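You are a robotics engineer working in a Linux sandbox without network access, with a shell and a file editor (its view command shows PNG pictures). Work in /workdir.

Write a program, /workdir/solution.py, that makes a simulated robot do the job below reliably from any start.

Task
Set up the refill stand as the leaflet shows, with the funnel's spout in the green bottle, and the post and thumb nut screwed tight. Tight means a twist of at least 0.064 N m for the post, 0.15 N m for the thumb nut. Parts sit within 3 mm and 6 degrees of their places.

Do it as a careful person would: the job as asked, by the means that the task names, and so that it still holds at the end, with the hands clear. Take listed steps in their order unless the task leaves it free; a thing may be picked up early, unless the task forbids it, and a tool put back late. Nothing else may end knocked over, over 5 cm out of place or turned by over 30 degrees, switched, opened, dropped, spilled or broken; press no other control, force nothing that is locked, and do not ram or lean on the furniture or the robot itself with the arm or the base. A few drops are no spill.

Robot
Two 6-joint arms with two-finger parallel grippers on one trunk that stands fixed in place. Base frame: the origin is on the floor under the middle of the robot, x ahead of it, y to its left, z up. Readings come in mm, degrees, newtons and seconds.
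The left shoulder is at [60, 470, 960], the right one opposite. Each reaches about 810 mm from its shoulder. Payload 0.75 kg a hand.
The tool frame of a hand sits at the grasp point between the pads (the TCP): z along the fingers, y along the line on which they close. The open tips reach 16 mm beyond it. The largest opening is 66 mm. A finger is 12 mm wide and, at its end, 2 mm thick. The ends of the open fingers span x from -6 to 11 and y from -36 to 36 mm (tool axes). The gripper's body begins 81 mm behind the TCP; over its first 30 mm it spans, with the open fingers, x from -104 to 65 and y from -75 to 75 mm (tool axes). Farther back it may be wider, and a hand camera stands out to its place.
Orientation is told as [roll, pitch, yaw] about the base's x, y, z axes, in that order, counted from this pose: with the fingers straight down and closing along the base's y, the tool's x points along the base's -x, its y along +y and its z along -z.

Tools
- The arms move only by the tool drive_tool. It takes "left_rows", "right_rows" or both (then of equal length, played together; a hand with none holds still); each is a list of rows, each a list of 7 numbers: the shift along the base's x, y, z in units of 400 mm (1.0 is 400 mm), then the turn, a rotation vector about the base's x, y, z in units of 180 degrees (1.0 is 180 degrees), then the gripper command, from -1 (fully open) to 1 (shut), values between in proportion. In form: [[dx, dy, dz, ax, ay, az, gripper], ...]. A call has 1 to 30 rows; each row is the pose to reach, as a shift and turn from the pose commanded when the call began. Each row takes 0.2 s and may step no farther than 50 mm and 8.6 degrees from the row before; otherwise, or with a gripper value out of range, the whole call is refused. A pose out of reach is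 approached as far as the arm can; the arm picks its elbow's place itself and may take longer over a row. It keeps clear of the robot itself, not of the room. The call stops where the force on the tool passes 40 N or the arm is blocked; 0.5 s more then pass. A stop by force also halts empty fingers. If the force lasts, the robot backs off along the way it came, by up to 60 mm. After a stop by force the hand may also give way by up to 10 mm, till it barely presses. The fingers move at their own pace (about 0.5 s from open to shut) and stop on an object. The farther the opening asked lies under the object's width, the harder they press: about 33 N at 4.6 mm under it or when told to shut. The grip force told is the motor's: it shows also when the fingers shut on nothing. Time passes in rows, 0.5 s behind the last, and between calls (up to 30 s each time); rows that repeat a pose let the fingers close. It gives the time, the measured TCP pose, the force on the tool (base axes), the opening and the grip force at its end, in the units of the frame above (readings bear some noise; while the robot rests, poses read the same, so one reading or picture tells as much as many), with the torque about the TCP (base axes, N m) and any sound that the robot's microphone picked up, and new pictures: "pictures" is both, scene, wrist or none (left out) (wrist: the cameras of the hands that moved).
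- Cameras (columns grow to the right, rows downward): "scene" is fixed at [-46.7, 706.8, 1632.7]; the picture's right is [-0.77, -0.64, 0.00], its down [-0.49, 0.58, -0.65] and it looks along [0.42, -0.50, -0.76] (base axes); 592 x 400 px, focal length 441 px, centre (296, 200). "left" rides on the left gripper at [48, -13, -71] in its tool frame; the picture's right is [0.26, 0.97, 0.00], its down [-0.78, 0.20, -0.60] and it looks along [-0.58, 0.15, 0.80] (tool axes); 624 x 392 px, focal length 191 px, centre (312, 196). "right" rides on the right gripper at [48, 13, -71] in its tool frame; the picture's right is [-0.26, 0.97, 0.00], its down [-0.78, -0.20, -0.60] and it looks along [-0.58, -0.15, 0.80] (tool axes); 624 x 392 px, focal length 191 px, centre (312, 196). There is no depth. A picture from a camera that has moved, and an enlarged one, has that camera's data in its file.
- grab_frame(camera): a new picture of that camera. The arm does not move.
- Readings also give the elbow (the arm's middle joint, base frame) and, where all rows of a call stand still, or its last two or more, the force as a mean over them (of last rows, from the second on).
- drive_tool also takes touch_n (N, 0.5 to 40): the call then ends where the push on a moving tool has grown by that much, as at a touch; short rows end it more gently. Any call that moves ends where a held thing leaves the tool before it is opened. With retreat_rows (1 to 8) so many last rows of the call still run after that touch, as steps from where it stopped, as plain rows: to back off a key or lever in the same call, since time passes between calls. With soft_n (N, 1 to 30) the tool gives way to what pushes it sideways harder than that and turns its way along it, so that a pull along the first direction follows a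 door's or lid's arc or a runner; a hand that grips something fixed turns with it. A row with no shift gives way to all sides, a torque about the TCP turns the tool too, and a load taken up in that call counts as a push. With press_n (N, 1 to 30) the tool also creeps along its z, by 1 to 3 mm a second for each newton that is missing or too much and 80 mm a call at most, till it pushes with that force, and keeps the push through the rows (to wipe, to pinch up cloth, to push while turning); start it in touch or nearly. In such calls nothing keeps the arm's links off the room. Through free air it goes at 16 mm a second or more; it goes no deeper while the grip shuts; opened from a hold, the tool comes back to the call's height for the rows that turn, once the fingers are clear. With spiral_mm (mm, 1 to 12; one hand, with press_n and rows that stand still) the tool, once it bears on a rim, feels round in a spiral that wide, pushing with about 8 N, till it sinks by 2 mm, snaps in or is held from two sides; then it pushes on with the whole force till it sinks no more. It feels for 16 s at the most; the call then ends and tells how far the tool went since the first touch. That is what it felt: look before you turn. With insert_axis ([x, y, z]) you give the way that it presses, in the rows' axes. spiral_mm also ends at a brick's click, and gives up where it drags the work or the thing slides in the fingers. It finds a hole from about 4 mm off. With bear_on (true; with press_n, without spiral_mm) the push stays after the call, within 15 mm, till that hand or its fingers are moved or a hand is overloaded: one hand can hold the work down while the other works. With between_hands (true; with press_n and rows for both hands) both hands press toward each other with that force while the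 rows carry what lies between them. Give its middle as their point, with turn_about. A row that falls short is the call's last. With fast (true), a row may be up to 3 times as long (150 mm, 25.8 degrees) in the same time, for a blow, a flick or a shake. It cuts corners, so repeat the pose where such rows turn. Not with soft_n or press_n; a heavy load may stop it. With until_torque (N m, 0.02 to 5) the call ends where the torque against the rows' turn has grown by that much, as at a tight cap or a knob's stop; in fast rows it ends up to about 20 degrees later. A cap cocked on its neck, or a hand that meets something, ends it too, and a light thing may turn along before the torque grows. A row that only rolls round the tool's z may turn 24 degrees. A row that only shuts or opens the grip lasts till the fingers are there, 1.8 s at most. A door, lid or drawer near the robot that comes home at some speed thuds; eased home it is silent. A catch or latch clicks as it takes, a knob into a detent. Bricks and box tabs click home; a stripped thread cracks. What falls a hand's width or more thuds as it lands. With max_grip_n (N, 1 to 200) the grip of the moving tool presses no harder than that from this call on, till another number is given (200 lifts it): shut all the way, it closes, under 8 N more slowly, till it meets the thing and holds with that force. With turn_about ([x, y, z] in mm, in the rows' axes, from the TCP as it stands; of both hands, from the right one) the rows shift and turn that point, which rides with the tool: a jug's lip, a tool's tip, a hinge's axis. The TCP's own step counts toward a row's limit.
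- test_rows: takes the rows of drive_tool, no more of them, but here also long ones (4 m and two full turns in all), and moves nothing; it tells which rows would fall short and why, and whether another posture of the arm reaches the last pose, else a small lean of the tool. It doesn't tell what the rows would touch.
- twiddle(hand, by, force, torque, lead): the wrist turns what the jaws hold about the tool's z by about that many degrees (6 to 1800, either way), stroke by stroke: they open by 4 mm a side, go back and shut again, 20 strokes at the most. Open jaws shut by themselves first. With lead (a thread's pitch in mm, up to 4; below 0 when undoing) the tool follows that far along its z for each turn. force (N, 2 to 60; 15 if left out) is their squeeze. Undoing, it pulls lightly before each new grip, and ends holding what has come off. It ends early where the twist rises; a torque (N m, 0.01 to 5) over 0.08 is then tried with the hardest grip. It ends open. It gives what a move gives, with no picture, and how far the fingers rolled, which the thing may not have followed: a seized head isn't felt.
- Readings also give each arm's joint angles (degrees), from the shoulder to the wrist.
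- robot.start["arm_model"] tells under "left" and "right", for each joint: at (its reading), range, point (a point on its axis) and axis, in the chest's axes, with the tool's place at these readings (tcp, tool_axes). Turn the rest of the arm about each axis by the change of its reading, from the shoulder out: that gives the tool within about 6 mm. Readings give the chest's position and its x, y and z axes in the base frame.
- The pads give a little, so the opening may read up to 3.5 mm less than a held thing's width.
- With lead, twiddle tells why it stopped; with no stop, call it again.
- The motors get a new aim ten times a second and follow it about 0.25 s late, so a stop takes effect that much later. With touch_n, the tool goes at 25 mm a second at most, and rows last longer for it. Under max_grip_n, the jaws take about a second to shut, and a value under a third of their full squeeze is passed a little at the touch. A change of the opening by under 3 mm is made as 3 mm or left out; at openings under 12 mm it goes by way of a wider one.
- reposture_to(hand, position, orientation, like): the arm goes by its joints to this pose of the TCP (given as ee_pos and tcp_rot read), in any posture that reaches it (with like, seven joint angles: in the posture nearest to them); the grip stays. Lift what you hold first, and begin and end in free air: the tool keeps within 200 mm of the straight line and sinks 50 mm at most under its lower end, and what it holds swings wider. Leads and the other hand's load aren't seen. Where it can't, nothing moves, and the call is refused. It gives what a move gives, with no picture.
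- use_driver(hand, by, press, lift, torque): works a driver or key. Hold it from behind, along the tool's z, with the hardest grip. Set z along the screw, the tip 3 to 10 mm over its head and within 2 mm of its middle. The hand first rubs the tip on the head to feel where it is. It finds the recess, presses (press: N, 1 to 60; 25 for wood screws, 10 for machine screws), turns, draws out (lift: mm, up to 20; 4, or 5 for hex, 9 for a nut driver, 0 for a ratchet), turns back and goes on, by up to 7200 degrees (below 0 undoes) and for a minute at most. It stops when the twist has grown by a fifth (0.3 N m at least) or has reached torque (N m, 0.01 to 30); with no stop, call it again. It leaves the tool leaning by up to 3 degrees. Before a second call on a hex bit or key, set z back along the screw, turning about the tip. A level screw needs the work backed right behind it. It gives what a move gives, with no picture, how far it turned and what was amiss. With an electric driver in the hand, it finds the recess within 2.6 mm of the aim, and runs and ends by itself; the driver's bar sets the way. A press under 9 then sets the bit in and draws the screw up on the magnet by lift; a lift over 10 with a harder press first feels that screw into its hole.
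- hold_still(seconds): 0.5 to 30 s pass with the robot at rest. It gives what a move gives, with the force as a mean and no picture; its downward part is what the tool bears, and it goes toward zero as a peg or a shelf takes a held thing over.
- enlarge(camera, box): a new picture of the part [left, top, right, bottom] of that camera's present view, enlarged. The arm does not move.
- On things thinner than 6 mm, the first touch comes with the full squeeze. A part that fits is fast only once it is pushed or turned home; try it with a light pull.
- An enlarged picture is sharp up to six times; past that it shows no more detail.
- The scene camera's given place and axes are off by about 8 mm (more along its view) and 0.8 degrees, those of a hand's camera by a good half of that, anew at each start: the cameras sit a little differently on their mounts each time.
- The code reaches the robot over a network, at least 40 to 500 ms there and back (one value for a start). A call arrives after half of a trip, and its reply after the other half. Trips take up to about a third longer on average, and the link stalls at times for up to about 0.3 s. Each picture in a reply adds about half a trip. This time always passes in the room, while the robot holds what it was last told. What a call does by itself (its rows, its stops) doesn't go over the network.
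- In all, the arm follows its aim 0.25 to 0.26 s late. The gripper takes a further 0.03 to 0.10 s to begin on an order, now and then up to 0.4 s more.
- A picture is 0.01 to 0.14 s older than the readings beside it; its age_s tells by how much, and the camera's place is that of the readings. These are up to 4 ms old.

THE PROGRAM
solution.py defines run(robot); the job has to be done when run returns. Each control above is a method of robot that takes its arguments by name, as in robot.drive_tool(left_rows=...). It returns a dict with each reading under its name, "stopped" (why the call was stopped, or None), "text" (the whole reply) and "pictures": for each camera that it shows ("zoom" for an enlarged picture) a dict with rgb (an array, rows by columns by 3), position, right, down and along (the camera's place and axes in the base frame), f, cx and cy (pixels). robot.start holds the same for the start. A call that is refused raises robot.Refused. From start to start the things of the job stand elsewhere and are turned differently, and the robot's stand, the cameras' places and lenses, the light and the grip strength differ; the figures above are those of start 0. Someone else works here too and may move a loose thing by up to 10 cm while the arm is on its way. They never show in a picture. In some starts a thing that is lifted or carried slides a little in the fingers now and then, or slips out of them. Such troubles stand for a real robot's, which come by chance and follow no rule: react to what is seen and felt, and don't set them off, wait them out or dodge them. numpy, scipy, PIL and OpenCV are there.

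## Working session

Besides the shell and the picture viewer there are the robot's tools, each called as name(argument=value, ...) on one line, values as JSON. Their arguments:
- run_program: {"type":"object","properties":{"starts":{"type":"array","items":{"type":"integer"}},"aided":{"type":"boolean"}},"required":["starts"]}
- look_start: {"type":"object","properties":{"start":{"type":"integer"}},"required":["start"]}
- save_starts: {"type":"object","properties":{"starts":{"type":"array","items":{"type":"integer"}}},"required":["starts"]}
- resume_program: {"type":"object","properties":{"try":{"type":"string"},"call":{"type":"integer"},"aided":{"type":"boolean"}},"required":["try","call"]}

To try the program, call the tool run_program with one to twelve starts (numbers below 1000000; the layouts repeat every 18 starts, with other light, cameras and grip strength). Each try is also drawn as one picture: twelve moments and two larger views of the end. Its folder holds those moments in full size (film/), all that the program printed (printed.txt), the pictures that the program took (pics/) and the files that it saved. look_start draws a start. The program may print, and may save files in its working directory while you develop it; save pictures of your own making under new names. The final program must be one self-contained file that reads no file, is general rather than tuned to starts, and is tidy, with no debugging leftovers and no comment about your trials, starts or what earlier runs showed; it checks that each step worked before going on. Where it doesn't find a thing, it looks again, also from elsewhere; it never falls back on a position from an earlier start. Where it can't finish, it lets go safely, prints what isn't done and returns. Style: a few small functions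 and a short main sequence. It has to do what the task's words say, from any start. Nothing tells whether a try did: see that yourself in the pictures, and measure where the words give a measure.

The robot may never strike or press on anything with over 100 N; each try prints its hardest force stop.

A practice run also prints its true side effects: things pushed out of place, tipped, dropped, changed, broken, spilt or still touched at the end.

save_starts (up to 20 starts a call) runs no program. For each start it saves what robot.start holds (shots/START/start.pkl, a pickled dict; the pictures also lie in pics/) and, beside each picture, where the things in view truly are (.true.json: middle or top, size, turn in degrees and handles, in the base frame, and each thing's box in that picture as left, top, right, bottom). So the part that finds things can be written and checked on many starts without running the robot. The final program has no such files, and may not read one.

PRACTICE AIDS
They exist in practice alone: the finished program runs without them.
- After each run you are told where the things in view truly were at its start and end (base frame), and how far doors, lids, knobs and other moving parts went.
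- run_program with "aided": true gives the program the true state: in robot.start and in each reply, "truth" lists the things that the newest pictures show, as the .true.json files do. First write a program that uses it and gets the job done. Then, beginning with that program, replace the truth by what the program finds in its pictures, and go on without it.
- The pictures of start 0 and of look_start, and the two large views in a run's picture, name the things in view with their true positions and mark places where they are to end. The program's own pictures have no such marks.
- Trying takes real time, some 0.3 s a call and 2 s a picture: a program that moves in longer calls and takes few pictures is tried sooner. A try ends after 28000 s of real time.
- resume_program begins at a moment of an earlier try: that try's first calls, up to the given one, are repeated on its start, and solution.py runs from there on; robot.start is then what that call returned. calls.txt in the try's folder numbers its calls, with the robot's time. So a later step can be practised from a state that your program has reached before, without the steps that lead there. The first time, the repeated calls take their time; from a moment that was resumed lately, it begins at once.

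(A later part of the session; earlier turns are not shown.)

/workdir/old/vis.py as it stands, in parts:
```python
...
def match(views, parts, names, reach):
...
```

run_program(starts=[0,1,13,16], aided=true)

```text
start 0: the program ran to its end; ended at 2188 s after 1588 calls; force stops 0; side effects: none; picture: runs/021_start0/film.png
truly, at the start (base frame, mm): stand foot middle [476.0, -77.0, 765.0], turned -34.0 degrees; spacer sleeve middle [511.0, -396.0, 815.0], turned -101.0 degrees; ring arm middle [440.0, -267.0, 771.0], turned -13.0 degrees; bottle cup middle [358.0, 284.0, 767.0], turned 124.0 degrees; refill bottle middle [444.0, 252.0, 802.0], turned 10.0 degrees; funnel middle [495.0, 86.0, 798.0], turned 38.0 degrees; strainer middle [523.0, 261.0, 766.0], turned 59.0 degrees; funnel lid middle [364.0, 83.0, 770.0], turned -75.0 degrees; post middle [531.0, -298.0, 839.0], turned -101.0 degrees; thumb nut middle [350.0, -367.0, 763.0], turned 123.0 degrees; post board middle [458.0, -330.0, 775.0], turned -101.0 degrees
truly, at the end (base frame, mm): stand foot middle [433.0, -78.0, 765.0], turned 60.0 degrees; spacer sleeve middle [408.0, -122.0, 825.0], turned 40.0 degrees; ring arm middle [431.0, -85.0, 899.0], turned 59.0 degrees; bottle cup middle [447.0, -54.0, 772.0], turned 46.0 degrees; refill bottle middle [447.0, -55.0, 810.0], turned 65.0 degrees; funnel middle [448.0, -55.0, 886.0], turned -48.0 degrees; strainer middle [448.0, -55.0, 928.0], turned 110.0 degrees; funnel lid middle [448.0, -55.0, 946.0], turned -160.0 degrees; post middle [408.0, -121.0, 849.0], turned 79.0 degrees; thumb nut middle [408.0, -121.0, 921.0], turned -4.0 degrees; funnel board middle [446.0, 177.0, 781.0], turned -85.0 degrees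; post board middle [458.0, -330.0, 775.0], turned -101.0 degrees; crumpled wet wipe middle [694.0, -226.0, 762.0], its own corners [[628.0, -187.0, 778.0], [660.0, -263.0, 753.0], [730.0, -280.0, 770.0], [719.0, -183.0, 753.0]], 54% lying open; refill stand leaflet middle [731.0, 195.0, 883.0], turned -80.0 degrees
truly, parts that move: foot talc flip lid turns from 0 (shut) to 150 (open) degrees: -0 at the start, -0 to -0 on the way, -0 at the end
Trying again: the sleeve does not sit right.
Trying again: the ring arm does not sit right.
Trying again: the thumb nut does not sit right.
Trying again: the right arm was stopped.
Trying again: the thumb nut is not found.
Trying again: the lid does not sit right.
Trying again: the lid does not sit right.
Trying again: the lid does not sit right.
Trying again: the lid does not sit right.
Trying again: the lid does not sit right.
Trying again: the lid does not sit right.
Not done: lid

start 1: the program ran to its end; ended at 1306 s after 1095 calls; force stops 0; side effects: none; picture: runs/021_start1/film.png
truly, at the start (base frame, mm): stand foot middle [484.0, -81.0, 765.0], turned 158.0 degrees; spacer sleeve middle [516.0, -389.0, 815.0], turned -99.0 degrees; ring arm middle [444.0, -339.0, 771.0], turned -93.0 degrees; bottle cup middle [371.0, 215.0, 768.0], turned -91.0 degrees; refill bottle middle [480.0, 250.0, 802.0], turned 12.0 degrees; funnel middle [546.0, 91.0, 792.0], turned 68.0 degrees; strainer middle [540.0, 174.0, 766.0], turned 171.0 degrees; funnel lid middle [433.0, 155.0, 770.0], turned -91.0 degrees; post middle [532.0, -290.0, 839.0], turned -99.0 degrees; thumb nut middle [378.0, -223.0, 763.0], turned -72.0 degrees; funnel board middle [437.0, 155.0, 781.0], turned -91.0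 degrees; post board middle [461.0, -324.0, 775.0], turned -99.0 degrees; refill stand leaflet middle [729.0, 151.0, 883.0], turned -96.0 degrees
truly, at the end (base frame, mm): stand foot middle [443.0, -137.0, 765.0], turned 133.0 degrees; spacer sleeve middle [477.0, -173.0, 825.0], turned -86.0 degrees; ring arm middle [448.0, -141.0, 899.0], turned 132.0 degrees; bottle cup middle [423.0, -116.0, 772.0], turned -108.0 degrees; refill bottle middle [423.0, -116.0, 810.0], turned 42.0 degrees; funnel middle [425.0, -115.0, 886.0], turned -22.0 degrees; strainer middle [425.0, -116.0, 928.0], turned 178.0 degrees; funnel lid middle [425.0, -116.0, 946.0], turned -123.0 degrees; post middle [477.0, -173.0, 849.0], turned 163.0 degrees; thumb nut middle [477.0, -173.0, 921.0], turned 6.0 degrees; post board middle [459.0, -328.0, 775.0], turned -98.0 degrees; funnel board middle [437.0, 155.0, 781.0], turned -91.0 degrees; crumpled wet wipe middle [694.0, -226.0, 762.0], its own corners [[628.0, -187.0, 778.0], [660.0, -263.0, 753.0], [730.0, -280.0, 770.0], [719.0, -183.0, 753.0]], 54% lying open; refill stand leaflet middle [729.0, 151.0, 883.0], turned -96.0 degrees
truly, parts that move: foot talc flip lid turns from 0 (shut) to 150 (open) degrees: -0 at the start, -0 to -0 on the way, -0 at the end
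Trying again: no hand can take the funnel.
Trying again: the lid does not sit right.
Trying again: the lid does not sit right.
Trying again: the lid does not sit right.
Trying again: the lid does not sit right.
Trying again: the lid does not sit right.
Trying again: the lid does not sit right.
Not done: lid

start 13: the program ran to its end; ended at 1605 s after 845 calls; force stops 2, the hardest at 40 N; side effects: none; picture: runs/021_start13/film.png
truly, at the start (base frame, mm): stand foot middle [477.0, -136.0, 765.0], turned -70.0 degrees; spacer sleeve middle [511.0, -402.0, 815.0], turned -85.0 degrees; ring arm middle [444.0, -447.0, 771.0], turned 101.0 degrees; bottle cup middle [383.0, 210.0, 768.0], turned 119.0 degrees; refill bottle middle [604.0, 197.0, 769.0], turned 103.0 degrees; funnel middle [547.0, 23.0, 798.0], turned 141.0 degrees; strainer middle [456.0, 12.0, 766.0], turned -26.0 degrees; funnel lid middle [476.0, 111.0, 770.0], turned 84.0 degrees; post middle [501.0, -303.0, 839.0], turned -85.0 degrees; thumb nut middle [377.0, -461.0, 761.0], turned -39.0 degrees; post board middle [441.0, -354.0, 775.0], turned -85.0 degrees; funnel board middle [452.0, 121.0, 781.0], turned -89.0 degrees; crumpled wet wipe middle [694.0, -276.0, 762.0], its own corners [[628.0, -237.0, 778.0], [660.0, -313.0, 753.0], [730.0, -330.0, 770.0], [719.0, -233.0, 753.0]], 54% lying open; refill stand leaflet middle [737.0, 96.0, 883.0], turned -97.0 degrees; fresh wet wipe middle [740.0, -391.0, 760.0], its own corners [[664.0, -372.0, 760.0], [665.0, -410.0, 760.0], [815.0, -410.0, 760.0], [814.0, -372.0, 760.0]], 65% lying open; pack of wet wipes middle [740.0, -392.0, 759.0]
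truly, at the end (base frame, mm): stand foot middle [410.0, -125.0, 765.0], turned 158.0 degrees; ring arm middle [512.0, -492.0, 769.0], turned 37.0 degrees; bottle cup middle [385.0, -115.0, 772.0], turned -110.0 degrees; refill bottle middle [604.0, 197.0, 769.0], turned 103.0 degrees; funnel middle [547.0, 23.0, 798.0], turned 141.0 degrees; strainer middle [456.0, 13.0, 766.0], turned -26.0 degrees; funnel lid middle [476.0, 111.0, 770.0], turned 84.0 degrees; post middle [457.0, -143.0, 849.0], turned -161.0 degrees; thumb nut middle [370.0, -464.0, 757.0], turned -53.0 degrees; funnel board middle [452.0, 121.0, 781.0], turned -89.0 degrees; refill stand leaflet middle [737.0, 96.0, 883.0], turned -97.0 degrees; post board middle [474.0, -372.0, 775.0], turned -55.0 degrees
Trying again: the foot is not where it was.
Trying again: no hand can take the post.
Trying again: no hand can take the post.
Trying again: no hand can take the bottle.
Trying again: no hand can take the bottle.
Trying again: no hand can take the bottle.
Trying again: no hand can take the bottle.
Trying again: no hand can take the bottle.
Trying again: no hand can take the bottle.
Not done: bottle, ring arm, thumb nut, funnel, strainer, lid

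start 16: the program ran to its end; ended at 1558 s after 1205 calls; force stops 0; side effects: none; picture: runs/021_start16/film.png
truly, at the start (base frame, mm): stand foot middle [378.0, -69.0, 765.0], turned 17.0 degrees; spacer sleeve middle [417.0, -333.0, 815.0], turned -89.0 degrees; ring arm middle [352.0, -247.0, 771.0], turned -91.0 degrees; bottle cup middle [331.0, 291.0, 766.0], turned 8.0 degrees; refill bottle middle [421.0, 15.0, 780.0], turned -165.0 degrees; funnel middle [271.0, 170.0, 798.0], turned -2.0 degrees; strainer middle [295.0, 59.0, 765.0], turned -109.0 degrees; funnel lid middle [423.0, 258.0, 770.0], turned 71.0 degrees; post middle [416.0, -233.0, 839.0], turned -89.0 degrees; thumb nut middle [341.0, -342.0, 763.0], turned -27.0 degrees; funnel board middle [350.0, 175.0, 781.0], turned -90.0 degrees; post board middle [352.0, -279.0, 775.0], turned -89.0 degrees; refill stand leaflet middle [663.0, 69.0, 883.0], turned -90.0 degrees; fresh wet wipe middle [640.0, -341.0, 760.0], its own corners [[564.0, -322.0, 760.0], [565.0, -360.0, 760.0], [715.0, -360.0, 760.0], [714.0, -322.0, 760.0]], 65% lying open; pack of wet wipes middle [640.0, -342.0, 759.0]; crumpled wet wipe middle [594.0, -226.0, 762.0], its own corners [[528.0, -187.0, 778.0], [560.0, -263.0, 753.0], [630.0, -280.0, 770.0], [619.0, -183.0, 753.0]], 54% lying open
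truly, at the end (base frame, mm): stand foot middle [365.0, -59.0, 765.0], turned 43.0 degrees; spacer sleeve middle [328.0, -93.0, 825.0], turned -16.0 degrees; ring arm middle [361.0, -64.0, 899.0], turned 42.0 degrees; bottle cup middle [385.0, -41.0, 772.0], turned -144.0 degrees; refill bottle middle [385.0, -41.0, 810.0], turned 56.0 degrees; funnel middle [386.0, -41.0, 886.0], turned 35.0 degrees; strainer middle [370.0, -36.0, 938.0], turned 130.0 degrees; funnel lid middle [423.0, 258.0, 770.0], turned 71.0 degrees; thumb nut middle [328.0, -93.0, 921.0], turned -159.0 degrees; post board middle [352.0, -279.0, 775.0], turned -89.0 degrees; crumpled wet wipe middle [594.0, -226.0, 762.0], its own corners [[528.0, -187.0, 778.0], [560.0, -263.0, 753.0], [630.0, -280.0, 770.0], [619.0, -183.0, 753.0]], 54% lying open; fresh wet wipe middle [640.0, -341.0, 760.0], its own corners [[564.0, -322.0, 760.0], [565.0, -360.0, 760.0], [715.0, -360.0, 760.0], [714.0, -322.0, 760.0]], 65% lying open; pack of wet wipes middle [640.0, -342.0, 759.0]; plastic basket middle [673.0, -293.0, 788.0], turned -90.0 degrees; folded wet wipe middle [708.0, -220.0, 755.0], its own corners [[675.0, -182.0, 753.0], [674.0, -182.0, 753.0], [675.0, -183.0, 754.0], [676.0, -182.0, 754.0]], 27% lying open; refill stand leaflet middle [663.0, 69.0, 883.0], turned -90.0 degrees
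Trying again: the left arm was stopped.
Trying again: the right arm was stopped.
Trying again: the right arm was stopped.
Trying again: the strainer is not where it was.
Trying again: the strainer does not sit right.
Trying again: the strainer is not found.
Trying again: the strainer is not found.
Trying again: the strainer is not found.
Trying again: the strainer is not found.
Not done: strainer, lid
```

```bash
cd /workdir
cat > tools/lg.py <<'E'
import sys,glob,re
d=glob.glob('/workdir/runs/%s*'%sys.argv[1].replace(':','_start'))
d=[x for x in d if ':' not in sys.argv[1] or x.endswith('_start'+sys.argv[1].split(':')[1])][0]
a,b=(int(v) for v in (sys.argv[2:4] or (0,99999)));pat=sys.argv[4] if len(sys.argv)>4 else '.';neg=pat.startswith('!')
for l in open(d+'/log.txt'):
    m=re.match(r'\[(\d+) \d+s \d+r\] *(.*)',l)
    if m and a<=int(m[1])<=b and bool(re.search(pat.lstrip('!'),m[2]))!=neg:
        t=re.sub(r'np\.\w+\(([^)]*)\)',r'\1',m[2]);t=re.sub(r'(\d\.\d\d)\d+',r'\1',t);t=re.sub(r'(\d\d\.\d)\d',r'\1',t);t=re.sub(r' +',' ',t).replace('[ ','[').replace(' ]',']').replace('.0,',',').replace('.0]',']').replace(':0.',':.')
        print(m[1],t[:190])
E
for s in 0 1 13 16; do echo == $s; tail -1 runs/021_start$s/log.txt; done; python3 tools/lg.py 021:0 0 9999 'TROUBLE|STEP|STOP|SOUND|sits|twist|pushed|seen \[[0-9 ]{3}' | head -90
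```

```text
== 0
[1588 2187s 2438r] END cpu 184.83
== 1
[1095 1306s 1641r] END cpu 158.13
== 13
[845 1604s 1656r] END cpu 347.56
== 16
[1205 1558s 1778r] END cpu 156.11
0 STEP survey
28 STEP place_foot
48 pushed 1 65 -2.33 [482.4 -81.1 749.5] -34.5
51 seen [482.1 -82.8 749.5] -34.0
74 pushed 1 65 62.3 [467.4 -123.9 749.4] -18.3
77 seen [468.2 -118.3 749.4] -13.8
94 pushed 8 65 21.5 [467.6 -103.1 749.6] -8.84
97 seen [473.6 -108.2 749.6] -7.79
116 pushed 8 65 17.6 [471.6 -95.1 749.4] -3.34
119 seen [476.1 -98.3 749.3] -1.62
137 pushed 1 50 28.1 [481.5 -118.2 749] 5.07
140 seen [480.2 -116.2 748.9] 7.93
159 pushed 1 24 18.4 [485.9 -129.2 748.8] 12.0
162 seen [482.5 -129.0 748.7] 14.3
180 pushed 8 65 6.74 [479.5 -124.8 748.9] 16.1
183 seen [481.9 -126.7 748.8] 15.9
201 pushed 8 50 2.57 [480.9 -125.4 748.9] 16.6
204 seen [481.8 -127.1 748.9] 16.0
222 pushed 8 50 7.76 [478.8 -122.2 749] 17.9
225 seen [481.1 -124.4 748.9] 17.8
242 pushed 8 50 13.7 [475.5 -116.0 748.9] 21.1
245 seen [478.1 -116.6 748.9] 22.1
262 pushed 6 36 5.48 [475.6 -111.8 748.9] 22.8
265 seen [478.1 -113.1 749] 23.5
283 pushed 8 36 2.93 [476.7 -111.3 749.3] 24.2
286 seen [478.0 -112.8 749.4] 23.5
303 pushed 8 36 5.73 [475.3 -109.5 749.5] 24.9
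306 seen [477.4 -111.3 749.5] 24.4
327 pushed 8 65 18.3 [468.6 -101.0 749.5] 28.9
330 seen [473.1 -102.9 749.5] 28.8
349 pushed 8 65 2.76 [471.6 -101.5 749.6] 29.7
352 seen [473.1 -103.1 749.7] 29.3
369 pushed 8 65 5.43 [470.1 -100.1 749.7] 30.6
372 seen [472.2 -101.8 749.7] 29.9
391 pushed 8 65 3.30 [470.3 -99.7 749.7] 30.7
394 seen [471.6 -101.1 749.7] 29.8
412 pushed 8 65 14.3 [463.8 -93.6 749.7] 33.3
415 seen [465.5 -92.5 749.7] 35.3
433 pushed 8 36 25.9 [450.9 -80.7 749.8] 41.7
436 seen [456.3 -81.2 749.8] 43.1
437 STEP mount post
437 sits post [-43.3 -216.5 -16.2] 0.91 -144.8
482 sits post [-0.4 -0.29 -1.01] 0.62 35.1
483 STEP screw post
554 twist [0.1 0.1 0.15]
559 sits post [-0.23 -0.06 -0.08] 0.24 0.00
560 STEP mount sleeve
560 sits sleeve [-124.3 -273.4 -9.88] 0.21 -41.3
635 sits sleeve [-2.83 1.04 0.71] 0.07 88.1
635 TROUBLE ('the sleeve does not sit right', 'sleeve')
651 sits sleeve [-2.69 0.98 0.57] 0.10 93.7
693 sits sleeve [-0.09 -0.51 0.11] 0.31 92.6
694 STEP mount cup
694 sits cup [241.9 241.2 -3.03] 9.17 -57.5
733 sits cup [-0.41 -0.22 0.97] 0.72 -135.1
734 STEP mount bottle
734 sits bottle [-290.6 73.9 -7.26] 0.72 72.1
773 sits bottle [0.96 -0.26 -1.23] 0.49 134.9
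774 STEP mount ring arm
774 sits ring arm [-130.0 -57.3 -127.2] 1.34 -74.1
821 sits ring arm [-1.54 0.87 2.85] 1.60 0.00
821 TROUBLE ('the ring arm does not sit right', 'ring arm')
836 sits ring arm [-1.13 0.89 1.9] 1.37 -0.01
837 STEP mount thumb nut
837 sits thumb nut [-250.2 -68.9 -164.5] 1.71 -73.4
913 sits thumb nut [0.94 0.84 0.06] 6.60 151.1
913 TROUBLE ('the thumb nut does not sit right', 'thumb nut')
928 sits thumb nut [0.83 0.81 0.04] 6.26 151.0
944 STOPPED drive_tool stopped in row 5 (right hand): the held thing left the tool; the commanded pose is now the measured one
944 TROUBLE ('the right arm was stopped',)
978 TROUBLE ('the thumb nut is not found',)
1000 sits thumb nut [-0.02 1.11 -0.24] 0.90 0.28
1001 STEP screw thumb nut
1162 twist [0.13 0.49]
1173 sits thumb nut [-0.77 1.13 0.61] 0.51 -0.09
1174 STEP mount funnel
1174 sits funnel [144.2 29.2 -91.6] 0.99 -62.9
1220 sits funnel [-0.06 -0.26 -0.74] 0.60 -152.5
1221 STEP mount strainer
1221 sits strainer [-319.6 55.8 -163.2] 0.26 95.3
1259 sits strainer [0.4 0.67 0.03] 0.34 147.3
1260 STEP mount lid
1260 sits lid [59.5 152.0 -177.2] 2.78 -33.7
1303 sits lid [0.01 -0.03 -3.93] 0.51 -122.8
1303 TROUBLE ('the lid does not sit right', 'lid')
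1317 sits lid [-0.07 -0.03 -3.17] 0.36 4.91
1361 sits lid [-0.3 -0.2 -3.11] 2.56 3.26
1361 TROUBLE ('the lid does not sit right', 'lid')
1375 sits lid [-0.5 -0.27 -2.97] 2.54 8.44
1418 sits lid [0.58 0.8 -3.63] 1.99 4.44
```

```bash
cd /workdir && python3 tools/lg.py 021:0 28 97 '!look'; python3 tools/lg.py 021:0 160 204 '!look'
```

```text
28 CHECKPOINT survey 28
28 STEP place_foot
41 shove 4.82 [1.2 -0.83 0.25 0.12 0.15 1.02] [-6.05 0.59 -1.57] [-4.1, 7.2, 2.2]
42 shove 4.98 [2.03 -1.4 0.57 0.63 -0.04 0.85] [-14.7 -7.68 -2.16] [-3.7, 10.7, 3.9]
43 shove 5.03 [2.38 -1.65 0.72 0.42 -0.08 0.68] [-24.0 -15.6 -2.91] [-2.6, 12.3, 12]
44 shove 4.97 [2.45 -1.69 0.73 0.3 -0.14 0.74] [-33.9 -22.8 -4.32] [-2.1, 14.7, 15.8]
45 shove 5.48 [2.84 -1.96 0.87 -0.03 -0.22 0.93] [-43.5 -30.3 -5.05] [-3.5, 21.6, 13.1]
46 shove 6.67 [3.01 -2.08 1.38 -0.31 -0.19 1.3] [-53.2 -36.2 -6.45] [0.1, 20.3, 10.4]
48 pushed 1 65 -2.33 [482.4 -81.1 749.5] -34.5
51 seen [482.1 -82.8 749.5] -34.0
64 shove 8.21 [-1.7 1.15 -2.42 0.63 -0.27 0.28] [-4.92 -3.53 -0.64] [7.8, 10.7, -1.8]
65 shove 19.3 [-2.71 1.84 2.19 0.27 -0.03 -0.09] [-2.85 -6.29 -2.62] [7.3, 11.8, -1.2]
66 shove 28.5 [-3.58 2.44 4.48 0.52 -0.21 0.15] [-1.16 -11.2 -6.88] [7.2, 11.8, -1.4]
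67 shove 36.1 [-3.54 2.41 6.58 0.77 -0.68 0.55] [-0.45 -17.4 -13] [7.2, 13.5, 2.6]
68 shove 44.7 [-3.3 2.24 5.64 0.56 -0.48 0.71] [0.33 -22.7 -18.1] [6.7, 13.9, 3.3]
69 shove 53.5 [-2.89 1.97 4.62 0.62 -0.15 0.33] [0.69 -27.5 -22] [7.1, 14.5, 6.2]
70 shove 62.1 [-2.28 1.55 4.88 0.66 -0.38 0.26] [0.3 -32.0 -26.1] [5, 14.5, 6.5]
71 shove 70.6 [-1.26 0.86 4.65 0.78 -0.4 -0.07] [-1.19 -35.8 -29.9] [4.4, 15.9, 8.2]
72 shove 71.3 [-1.1 0.75 4.7 0.49 -0.52 0.08] [-1.85 -38.9 -34.1] [5, 16.3, 16.2]
74 pushed 1 65 62.3 [467.4 -123.9 749.4] -18.3
77 seen [468.2 -118.3 749.4] -13.8
87 shove 10.6 [0.08 -0.02 0.09 -0.17 -0.11 -0.1] [-3.38 2.65 -1.27] [-5.2, -3.3, 2.5]
88 shove 13.1 [2.49 -0.62 0.55 -0.87 0.58 -0.06] [-3.58 12.3 -2.01] [-12.8, -11.4, 8]
89 shove 19.7 [7.04 -1.76 1.76 0.01 -0.09 -0.22] [-9.62 19.3 -3.96] [-13.9, -14.2, 11.9]
90 shove 23.9 [9. -2.25 2.43 0.03 -0.33 -1.] [-17.1 28.9 -6.54] [-12.9, -15, 13.5]
91 shove 26.7 [10.1 -2.55 2.94 -0.24 -0.31 -1.38] [-25.8 39.9 -9.63] [-12.5, -19, 16.5]
92 shove 30.5 [10.7 -2.69 3.18 -0.29 -0.51 -1.16] [-35.7 49.8 -12.9] [-8, -21.1, 20.2]
94 pushed 8 65 21.5 [467.6 -103.1 749.6] -8.84
97 seen [473.6 -108.2 749.6] -7.79
162 seen [482.5 -129.0 748.7] 14.3
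173 shove 10.9 [0.74 0.19 -0.79 -0.13 -0.1 0.19] [-5.41 4.27 -0.66] [-3.7, -2.6, 1.2]
174 shove 11.1 [1.62 0.42 -0.43 -0.4 0.25 -0.9] [-9.99 15.1 -0.38] [-6, -6.1, 2.2]
175 shove 11.6 [3.04 0.79 -0.2 -0.24 0.02 -1.4] [-16.1 25.3 -0.35] [-7.3, -10.5, 6.3]
176 shove 13.6 [3.86 1. 0.95 -0.17 -0.31 -0.93] [-22.5 33.9 -0.95] [-5.2, -11.6, 4.7]
177 shove 15.8 [4.31 1.12 1.59 -0.13 -0.17 -0.69] [-30.1 41.6 -3.16] [-3.4, -12.8, 5.5]
178 shove 15.7 [4.27 1.11 1.37 0.02 -0.39 -1.71] [-38.2 51.4 -4.65] [2.2, -11.2, 14.2]
180 pushed 8 65 6.74 [479.5 -124.8 748.9] 16.1
183 seen [481.9 -126.7 748.8] 15.9
195 shove 12.1 [1.12 0.33 1.87 0.16 -0.32 -0.02] [-5.85 3.28 -3.57] [-3.8, -3.6, 0.4]
196 shove 12.0 [2.87 0.83 1.28 -0.67 -0.22 -0.61] [-12.0 13.8 -5.] [-5.1, -5.7, 5.2]
197 shove 11.8 [3.07 0.89 1.12 -0.25 0.06 -1.21] [-18.2 24.7 -5.74] [-8.9, -12.9, 10.1]
198 shove 11.7 [3.05 0.88 1.03 -0.17 0.11 -1.29] [-25.1 35.0 -6.94] [-5.4, -12.5, 12.4]
199 shove 11.5 [3.12 0.9 0.84 0.04 -0.23 -1.32] [-32.2 45.2 -7.96] [-7.2, -16.6, 15]
201 pushed 8 50 2.57 [480.9 -125.4 748.9] 16.6
204 seen [481.8 -127.1 748.9] 16.0
```

```bash
cd /workdir && python3 tools/lg.py 021:13 0 9999 '!look|shove|down|CHECK' | head -110 | cut -c1-150
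```

```text
0 STEP survey
15 find funnel board [0.67 0.66 0.57 0.57] 0.78
28 find post board [0.61 0.6 0.59 0.59] 0.79
28 find foot [0.57 0.56 0.54 0.53] 0.74
28 find leaflet [0.62 0.62 0.61 0.6] 0.79
28 find cup [0.85 0.64 0.64 0.6] 0.83
28 find bottle [0.72 0.71 0.71 0.68] 0.81
28 find strainer [0.76 0.25] 0.77
28 hint funnel 0.35
28 find funnel [0.43 0.42 0.4 0.39] 0.60
28 find lid [0.53 0.51 0.5 0.48] 0.62
28 hint post 0.70
28 find sleeve [0.58 0.57 0.57 0.56] 0.78
28 find ring arm [0.67 0.6 0.57 0.53] 0.76
28 find thumb nut [0.35 0.26 0.24 0.24] 0.50
34 find thumb nut [0.37 0.35 0.34 0.23] 0.58
34 funnel board err [-0.45 2.59 -0.22] tilt 0.2/0 yaw -89.2/-89.0 [452, 121, 781] @ 34
34 post board err [0.28 1.58 0.78] tilt 0.4/0 yaw -84.4/-85.0 [441, -354, 775] @ 34
34 foot err [1.22 1.65 -0.37] tilt 0.8/0 yaw -69.7/-70.0 [477, -136, 765] @ 34
34 cup err [-0.75 2.65 0.21] tilt 4.1/0 yaw -9.1/119.0 [383, 210, 768] @ 34
34 bottle err [-1.98 3.16 -1.28] tilt 90.6/90 yaw -104.8/103.0 [604, 197, 769] @ 34
34 strainer err [-0.13 2.64 -1.6] tilt 9.5/13 yaw 3.7/-26.0 [456, 12, 766] @ 34
34 funnel err [81.2 -25.1 -26] tilt 67.9/0 yaw 155.6/141.0 [547, 23, 798] @ 34
34 lid err [-2.48 3.01 0.01] tilt 0.1/0 yaw -3.1/84.0 [476, 111, 770] @ 34
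34 post err [-0.21 1.07 -0.98] tilt 1.0/0 yaw -84.5/-85.0 [501, -303, 839] @ 34
34 sleeve err [0.72 0.59 -0.] tilt 0.2/0 yaw -2.1/-85.0 [511, -402, 815] @ 34
34 ring arm err [2.14 -0.26 -1.33] tilt 8.2/6 yaw 101.2/101.0 [444, -447, 771] @ 34
34 thumb nut err [1.59 -0.41 -5.73] tilt 13.6/21 yaw -0.9/-39.0 [377, -461, 761] @ 34
35 STEP place_foot
40 again foot 0
40 TROUBLE ('the foot is not where it was', 'foot')
40 foot err [81.4 8.69 -0.21] tilt 0.8/0 yaw -69.6/-75.0 [398, -143, 765] @ 40
40 funnel err [82.4 -24.9 -25.7] tilt 67.7/0 yaw 155.6/141.0 [547, 23, 798] @ 40
55 review foot {funnelB:.68 postB:.82 foot:.08 cup:.78 bottle:.65 strainer:.38 funnel:.22 lid:.69 post:.54 sleeve:.80 ringarm:.79 thumbnut:.62}
55 find foot [0.63 0.59 0.58 0.56] 0.67
55 hint post 0.58
55 find post [0.5 0.45 0.43 0.42] 0.50
55 find thumb nut [0.45 0.3 0.29 0.28] 0.50
55 hint funnel 0.34
55 find funnel [0.34 0.34 0.33 0.33] 0.50
55 find strainer [0.42 0.19 0.16 0.14] 0.64
68 STOPPED drive_tool stopped in row 4 (right hand): the force on the tool passed its limit at 40 N (the readings are from after the stop); the comman
70 pushed 4 65 4.88 [404.0 -141.3 750.] -74.2
73 seen [403.8 -139.6 749.9] -74.7
88 STOPPED drive_tool stopped in row 4 (right hand): the force on the tool passed its limit at 40 N (the readings are from after the stop); the comman
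90 pushed 0 65 20.7 [419.1 -139.6 749.8] -79.9
93 seen [413.3 -133.9 749.6] -81.1
114 pushed 0 65 38.8 [440.9 -135.9 749.4] -90.4
117 seen [438.1 -133.0 749.6] -93.7
136 pushed 9 24 19.0 [424.7 -128.6 749.8] -98.4
139 seen [425.5 -130.5 749.7] -100.6
156 pushed 9 50 9.37 [419.0 -127.3 749.8] -102.8
159 seen [418.4 -128.8 749.7] -103.6
181 pushed 0 36 53.1 [452.8 -147. 749.5] -117.3
184 seen [447.4 -153.5 749.5] -122.4
201 pushed 9 65 9.13 [442.5 -148.2 749.5] -124.7
204 seen [440.8 -149.1 749.5] -126.1
223 pushed 7 50 3.60 [437.8 -146.2 749.5] -126.6
226 seen [438.5 -147.1 749.5] -126.4
244 pushed 9 36 9.55 [434.3 -140.3 749.7] -128.9
247 seen [435.7 -142.0 749.8] -128.6
266 pushed 7 36 51.2 [403.1 -108.0 749.6] -136.3
269 seen [417.2 -102.9 749.6] -145.6
289 pushed 14 24 19.5 [399.4 -110.7 749.5] -147.7
292 seen [400.7 -112.8 749.3] -149.5
313 pushed 0 65 9.43 [403.4 -119.4 749.8] -151.9
316 seen [403.7 -119. 749.9] -152.7
333 pushed 0 50 2.97 [404.2 -120.9 749.7] -153.3
336 seen [404.5 -121.0 749.7] -153.7
354 pushed 0 50 3.30 [405.3 -123.4 749.7] -154.5
357 seen [405.9 -123.3 749.7] -155.1
374 pushed 0 24 9.62 [407.6 -131.2 749.8] -157.3
377 seen [409.5 -130.9 749.7] -158.4
397 pushed 0 65 12.2 [410.3 -139.9 749.5] -161.5
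400 again foot 0.56
400 seen [412.9 -142.4 749.4] -164.9
404 again foot 0.78
418 pushed 9 65 19.3 [412.7 -125.3 749.4] -167.4
421 seen [414.7 -122.6 749.2] -170.1
442 pushed 9 50 46.1 [417.6 -89.5 749.5] 178.0
445 seen [424.8 -91.5 749.5] 173.2
465 pushed 0 50 40.4 [412.2 -120.7 749.3] 163.2
468 seen [410.9 -118.9 749.2] 160.6
468 foot err [2.04 0.99 -0.56] tilt 0.4/0 yaw 160.6/160.0 [409, -120, 765] @ 468
469 STEP mount post
469 sits post [-301.5 -125.1 -7.42] 91.9 -119.3
469 aside [502.8 -301.5 756.8] None
469 TROUBLE ('no hand can take the post', 'post')
469 post board err [-31.6 19.3 0.89] tilt 0.4/0 yaw -84.4/-55.0 [474, -372, 775] @ 469
469 sleeve err [-47.4 -21.6 -0.11] tilt 0.1/0 yaw -2.4/-57.0 [560, -380, 815] @ 469
469 ring arm err [-65.5 45.2 2.27] tilt 7.1/90 yaw 101.0/37.0 [512, -492, 769] @ 469
469 post err [199.9 191.1 -81.4] tilt 91.6/0 yaw 47.9/-54.0 [502, -298, 839] @ 469
484 review post {funnelB:.63 postB:.09 bottle:.73 lid:.51 sleeve:.04 ringarm:.07 foot:.76 post:.52 strainer:.74}
484 hint post 0.57
484 find post [0.5 0.48 0.47 0.46] 0.54
484 find sleeve [0.78 0.73 0.7 0.43] 0.74
484 find ring arm [0.56 0.55 0.54 0.52] 0.50
484 find lid [0.53 0.42 0.32 0.24] 0.56
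484 sits post [-301.8 -119.5 -0.98] 95.4 -166.9
484 aside [502.7 -301.4 756.7] None
484 TROUBLE ('no hand can take the post', 'post')
484 post board err [-31.5 19.4 0.89] tilt 0.3/0 yaw -84.4/-55.0 [474, -372, 775] @ 484
484 post err [199.1 189.7 -80.2] tilt 95.0/0 yaw -5.1/-54.0 [502, -298, 839] @ 484
497 review post {funnelB:.65 postB:.09 bottle:.74 foot:.71 strainer:.74 post:.31 sleeve:.72 lid:.56}
497 hint post 0.63
497 find lid [0.54 0.51 0.5 0.33] 0.53
497 sits post [-97.7 137.1 -11.7] 0.58 115.2
497 plan post (5.64, 'right') 0.00
502 again post 0.47
516 in hand [1.2 -0.86 143.7] [-0.02 -0. -1.] 11.2Exception ignored on flushing sys.stdout:
BrokenPipeError: [Errno 32] Broken pipe
```

View /workdir/runs/021_start13/film.png

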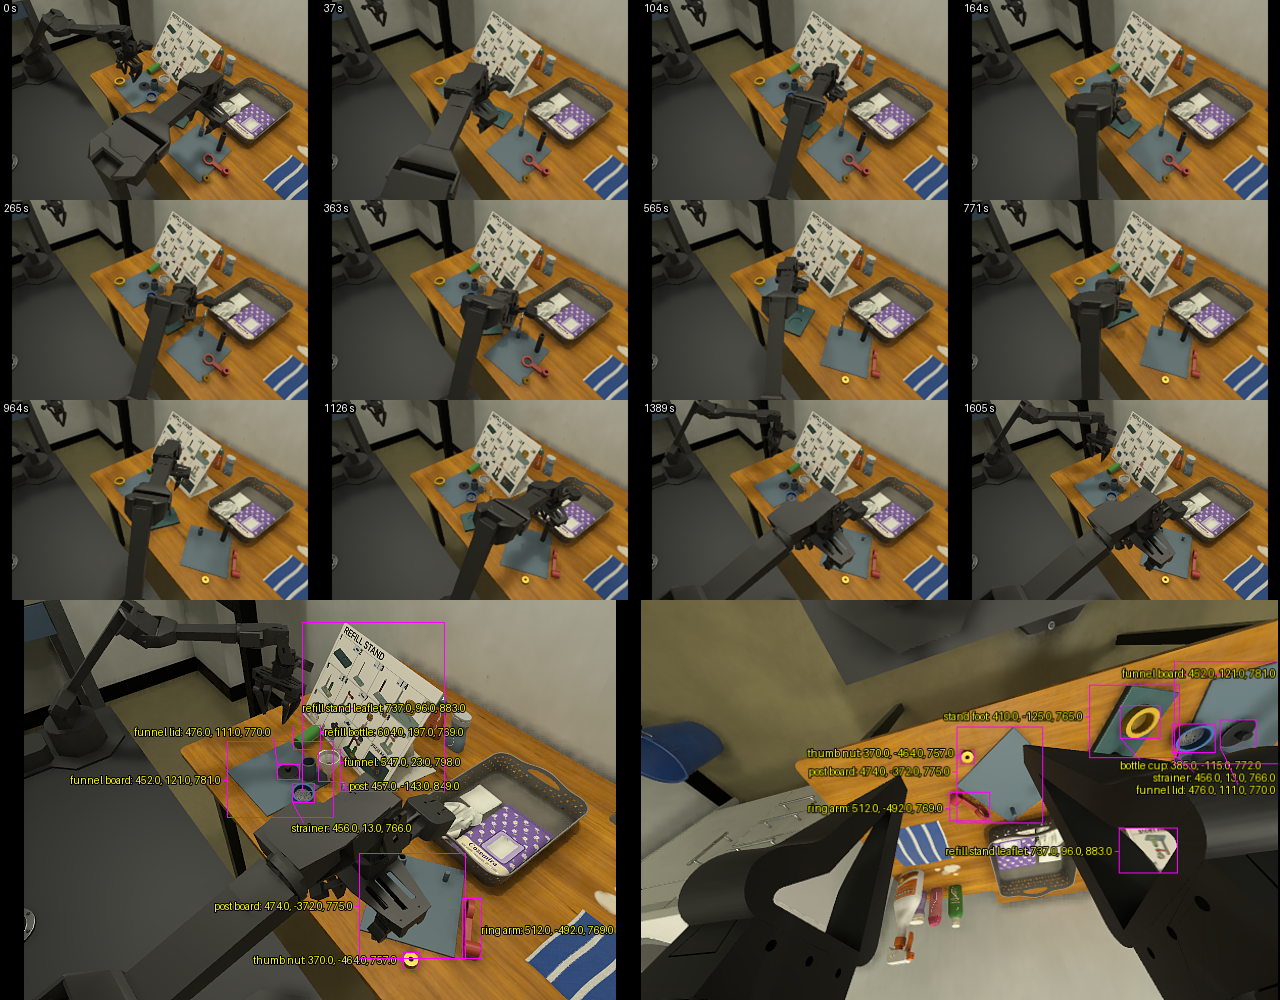

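```bash
cd /workdir && wc -l src/*.py
```

```text
  143 src/a_kin.py
   70 src/b_shapes.py
  178 src/c_vision.py
  165 src/d_belief.py
  185 src/e_arm.py
  175 src/f_find.py
  192 src/g_plan.py
   86 src/g_push.py
  409 src/h_job.py
 1603 total
```

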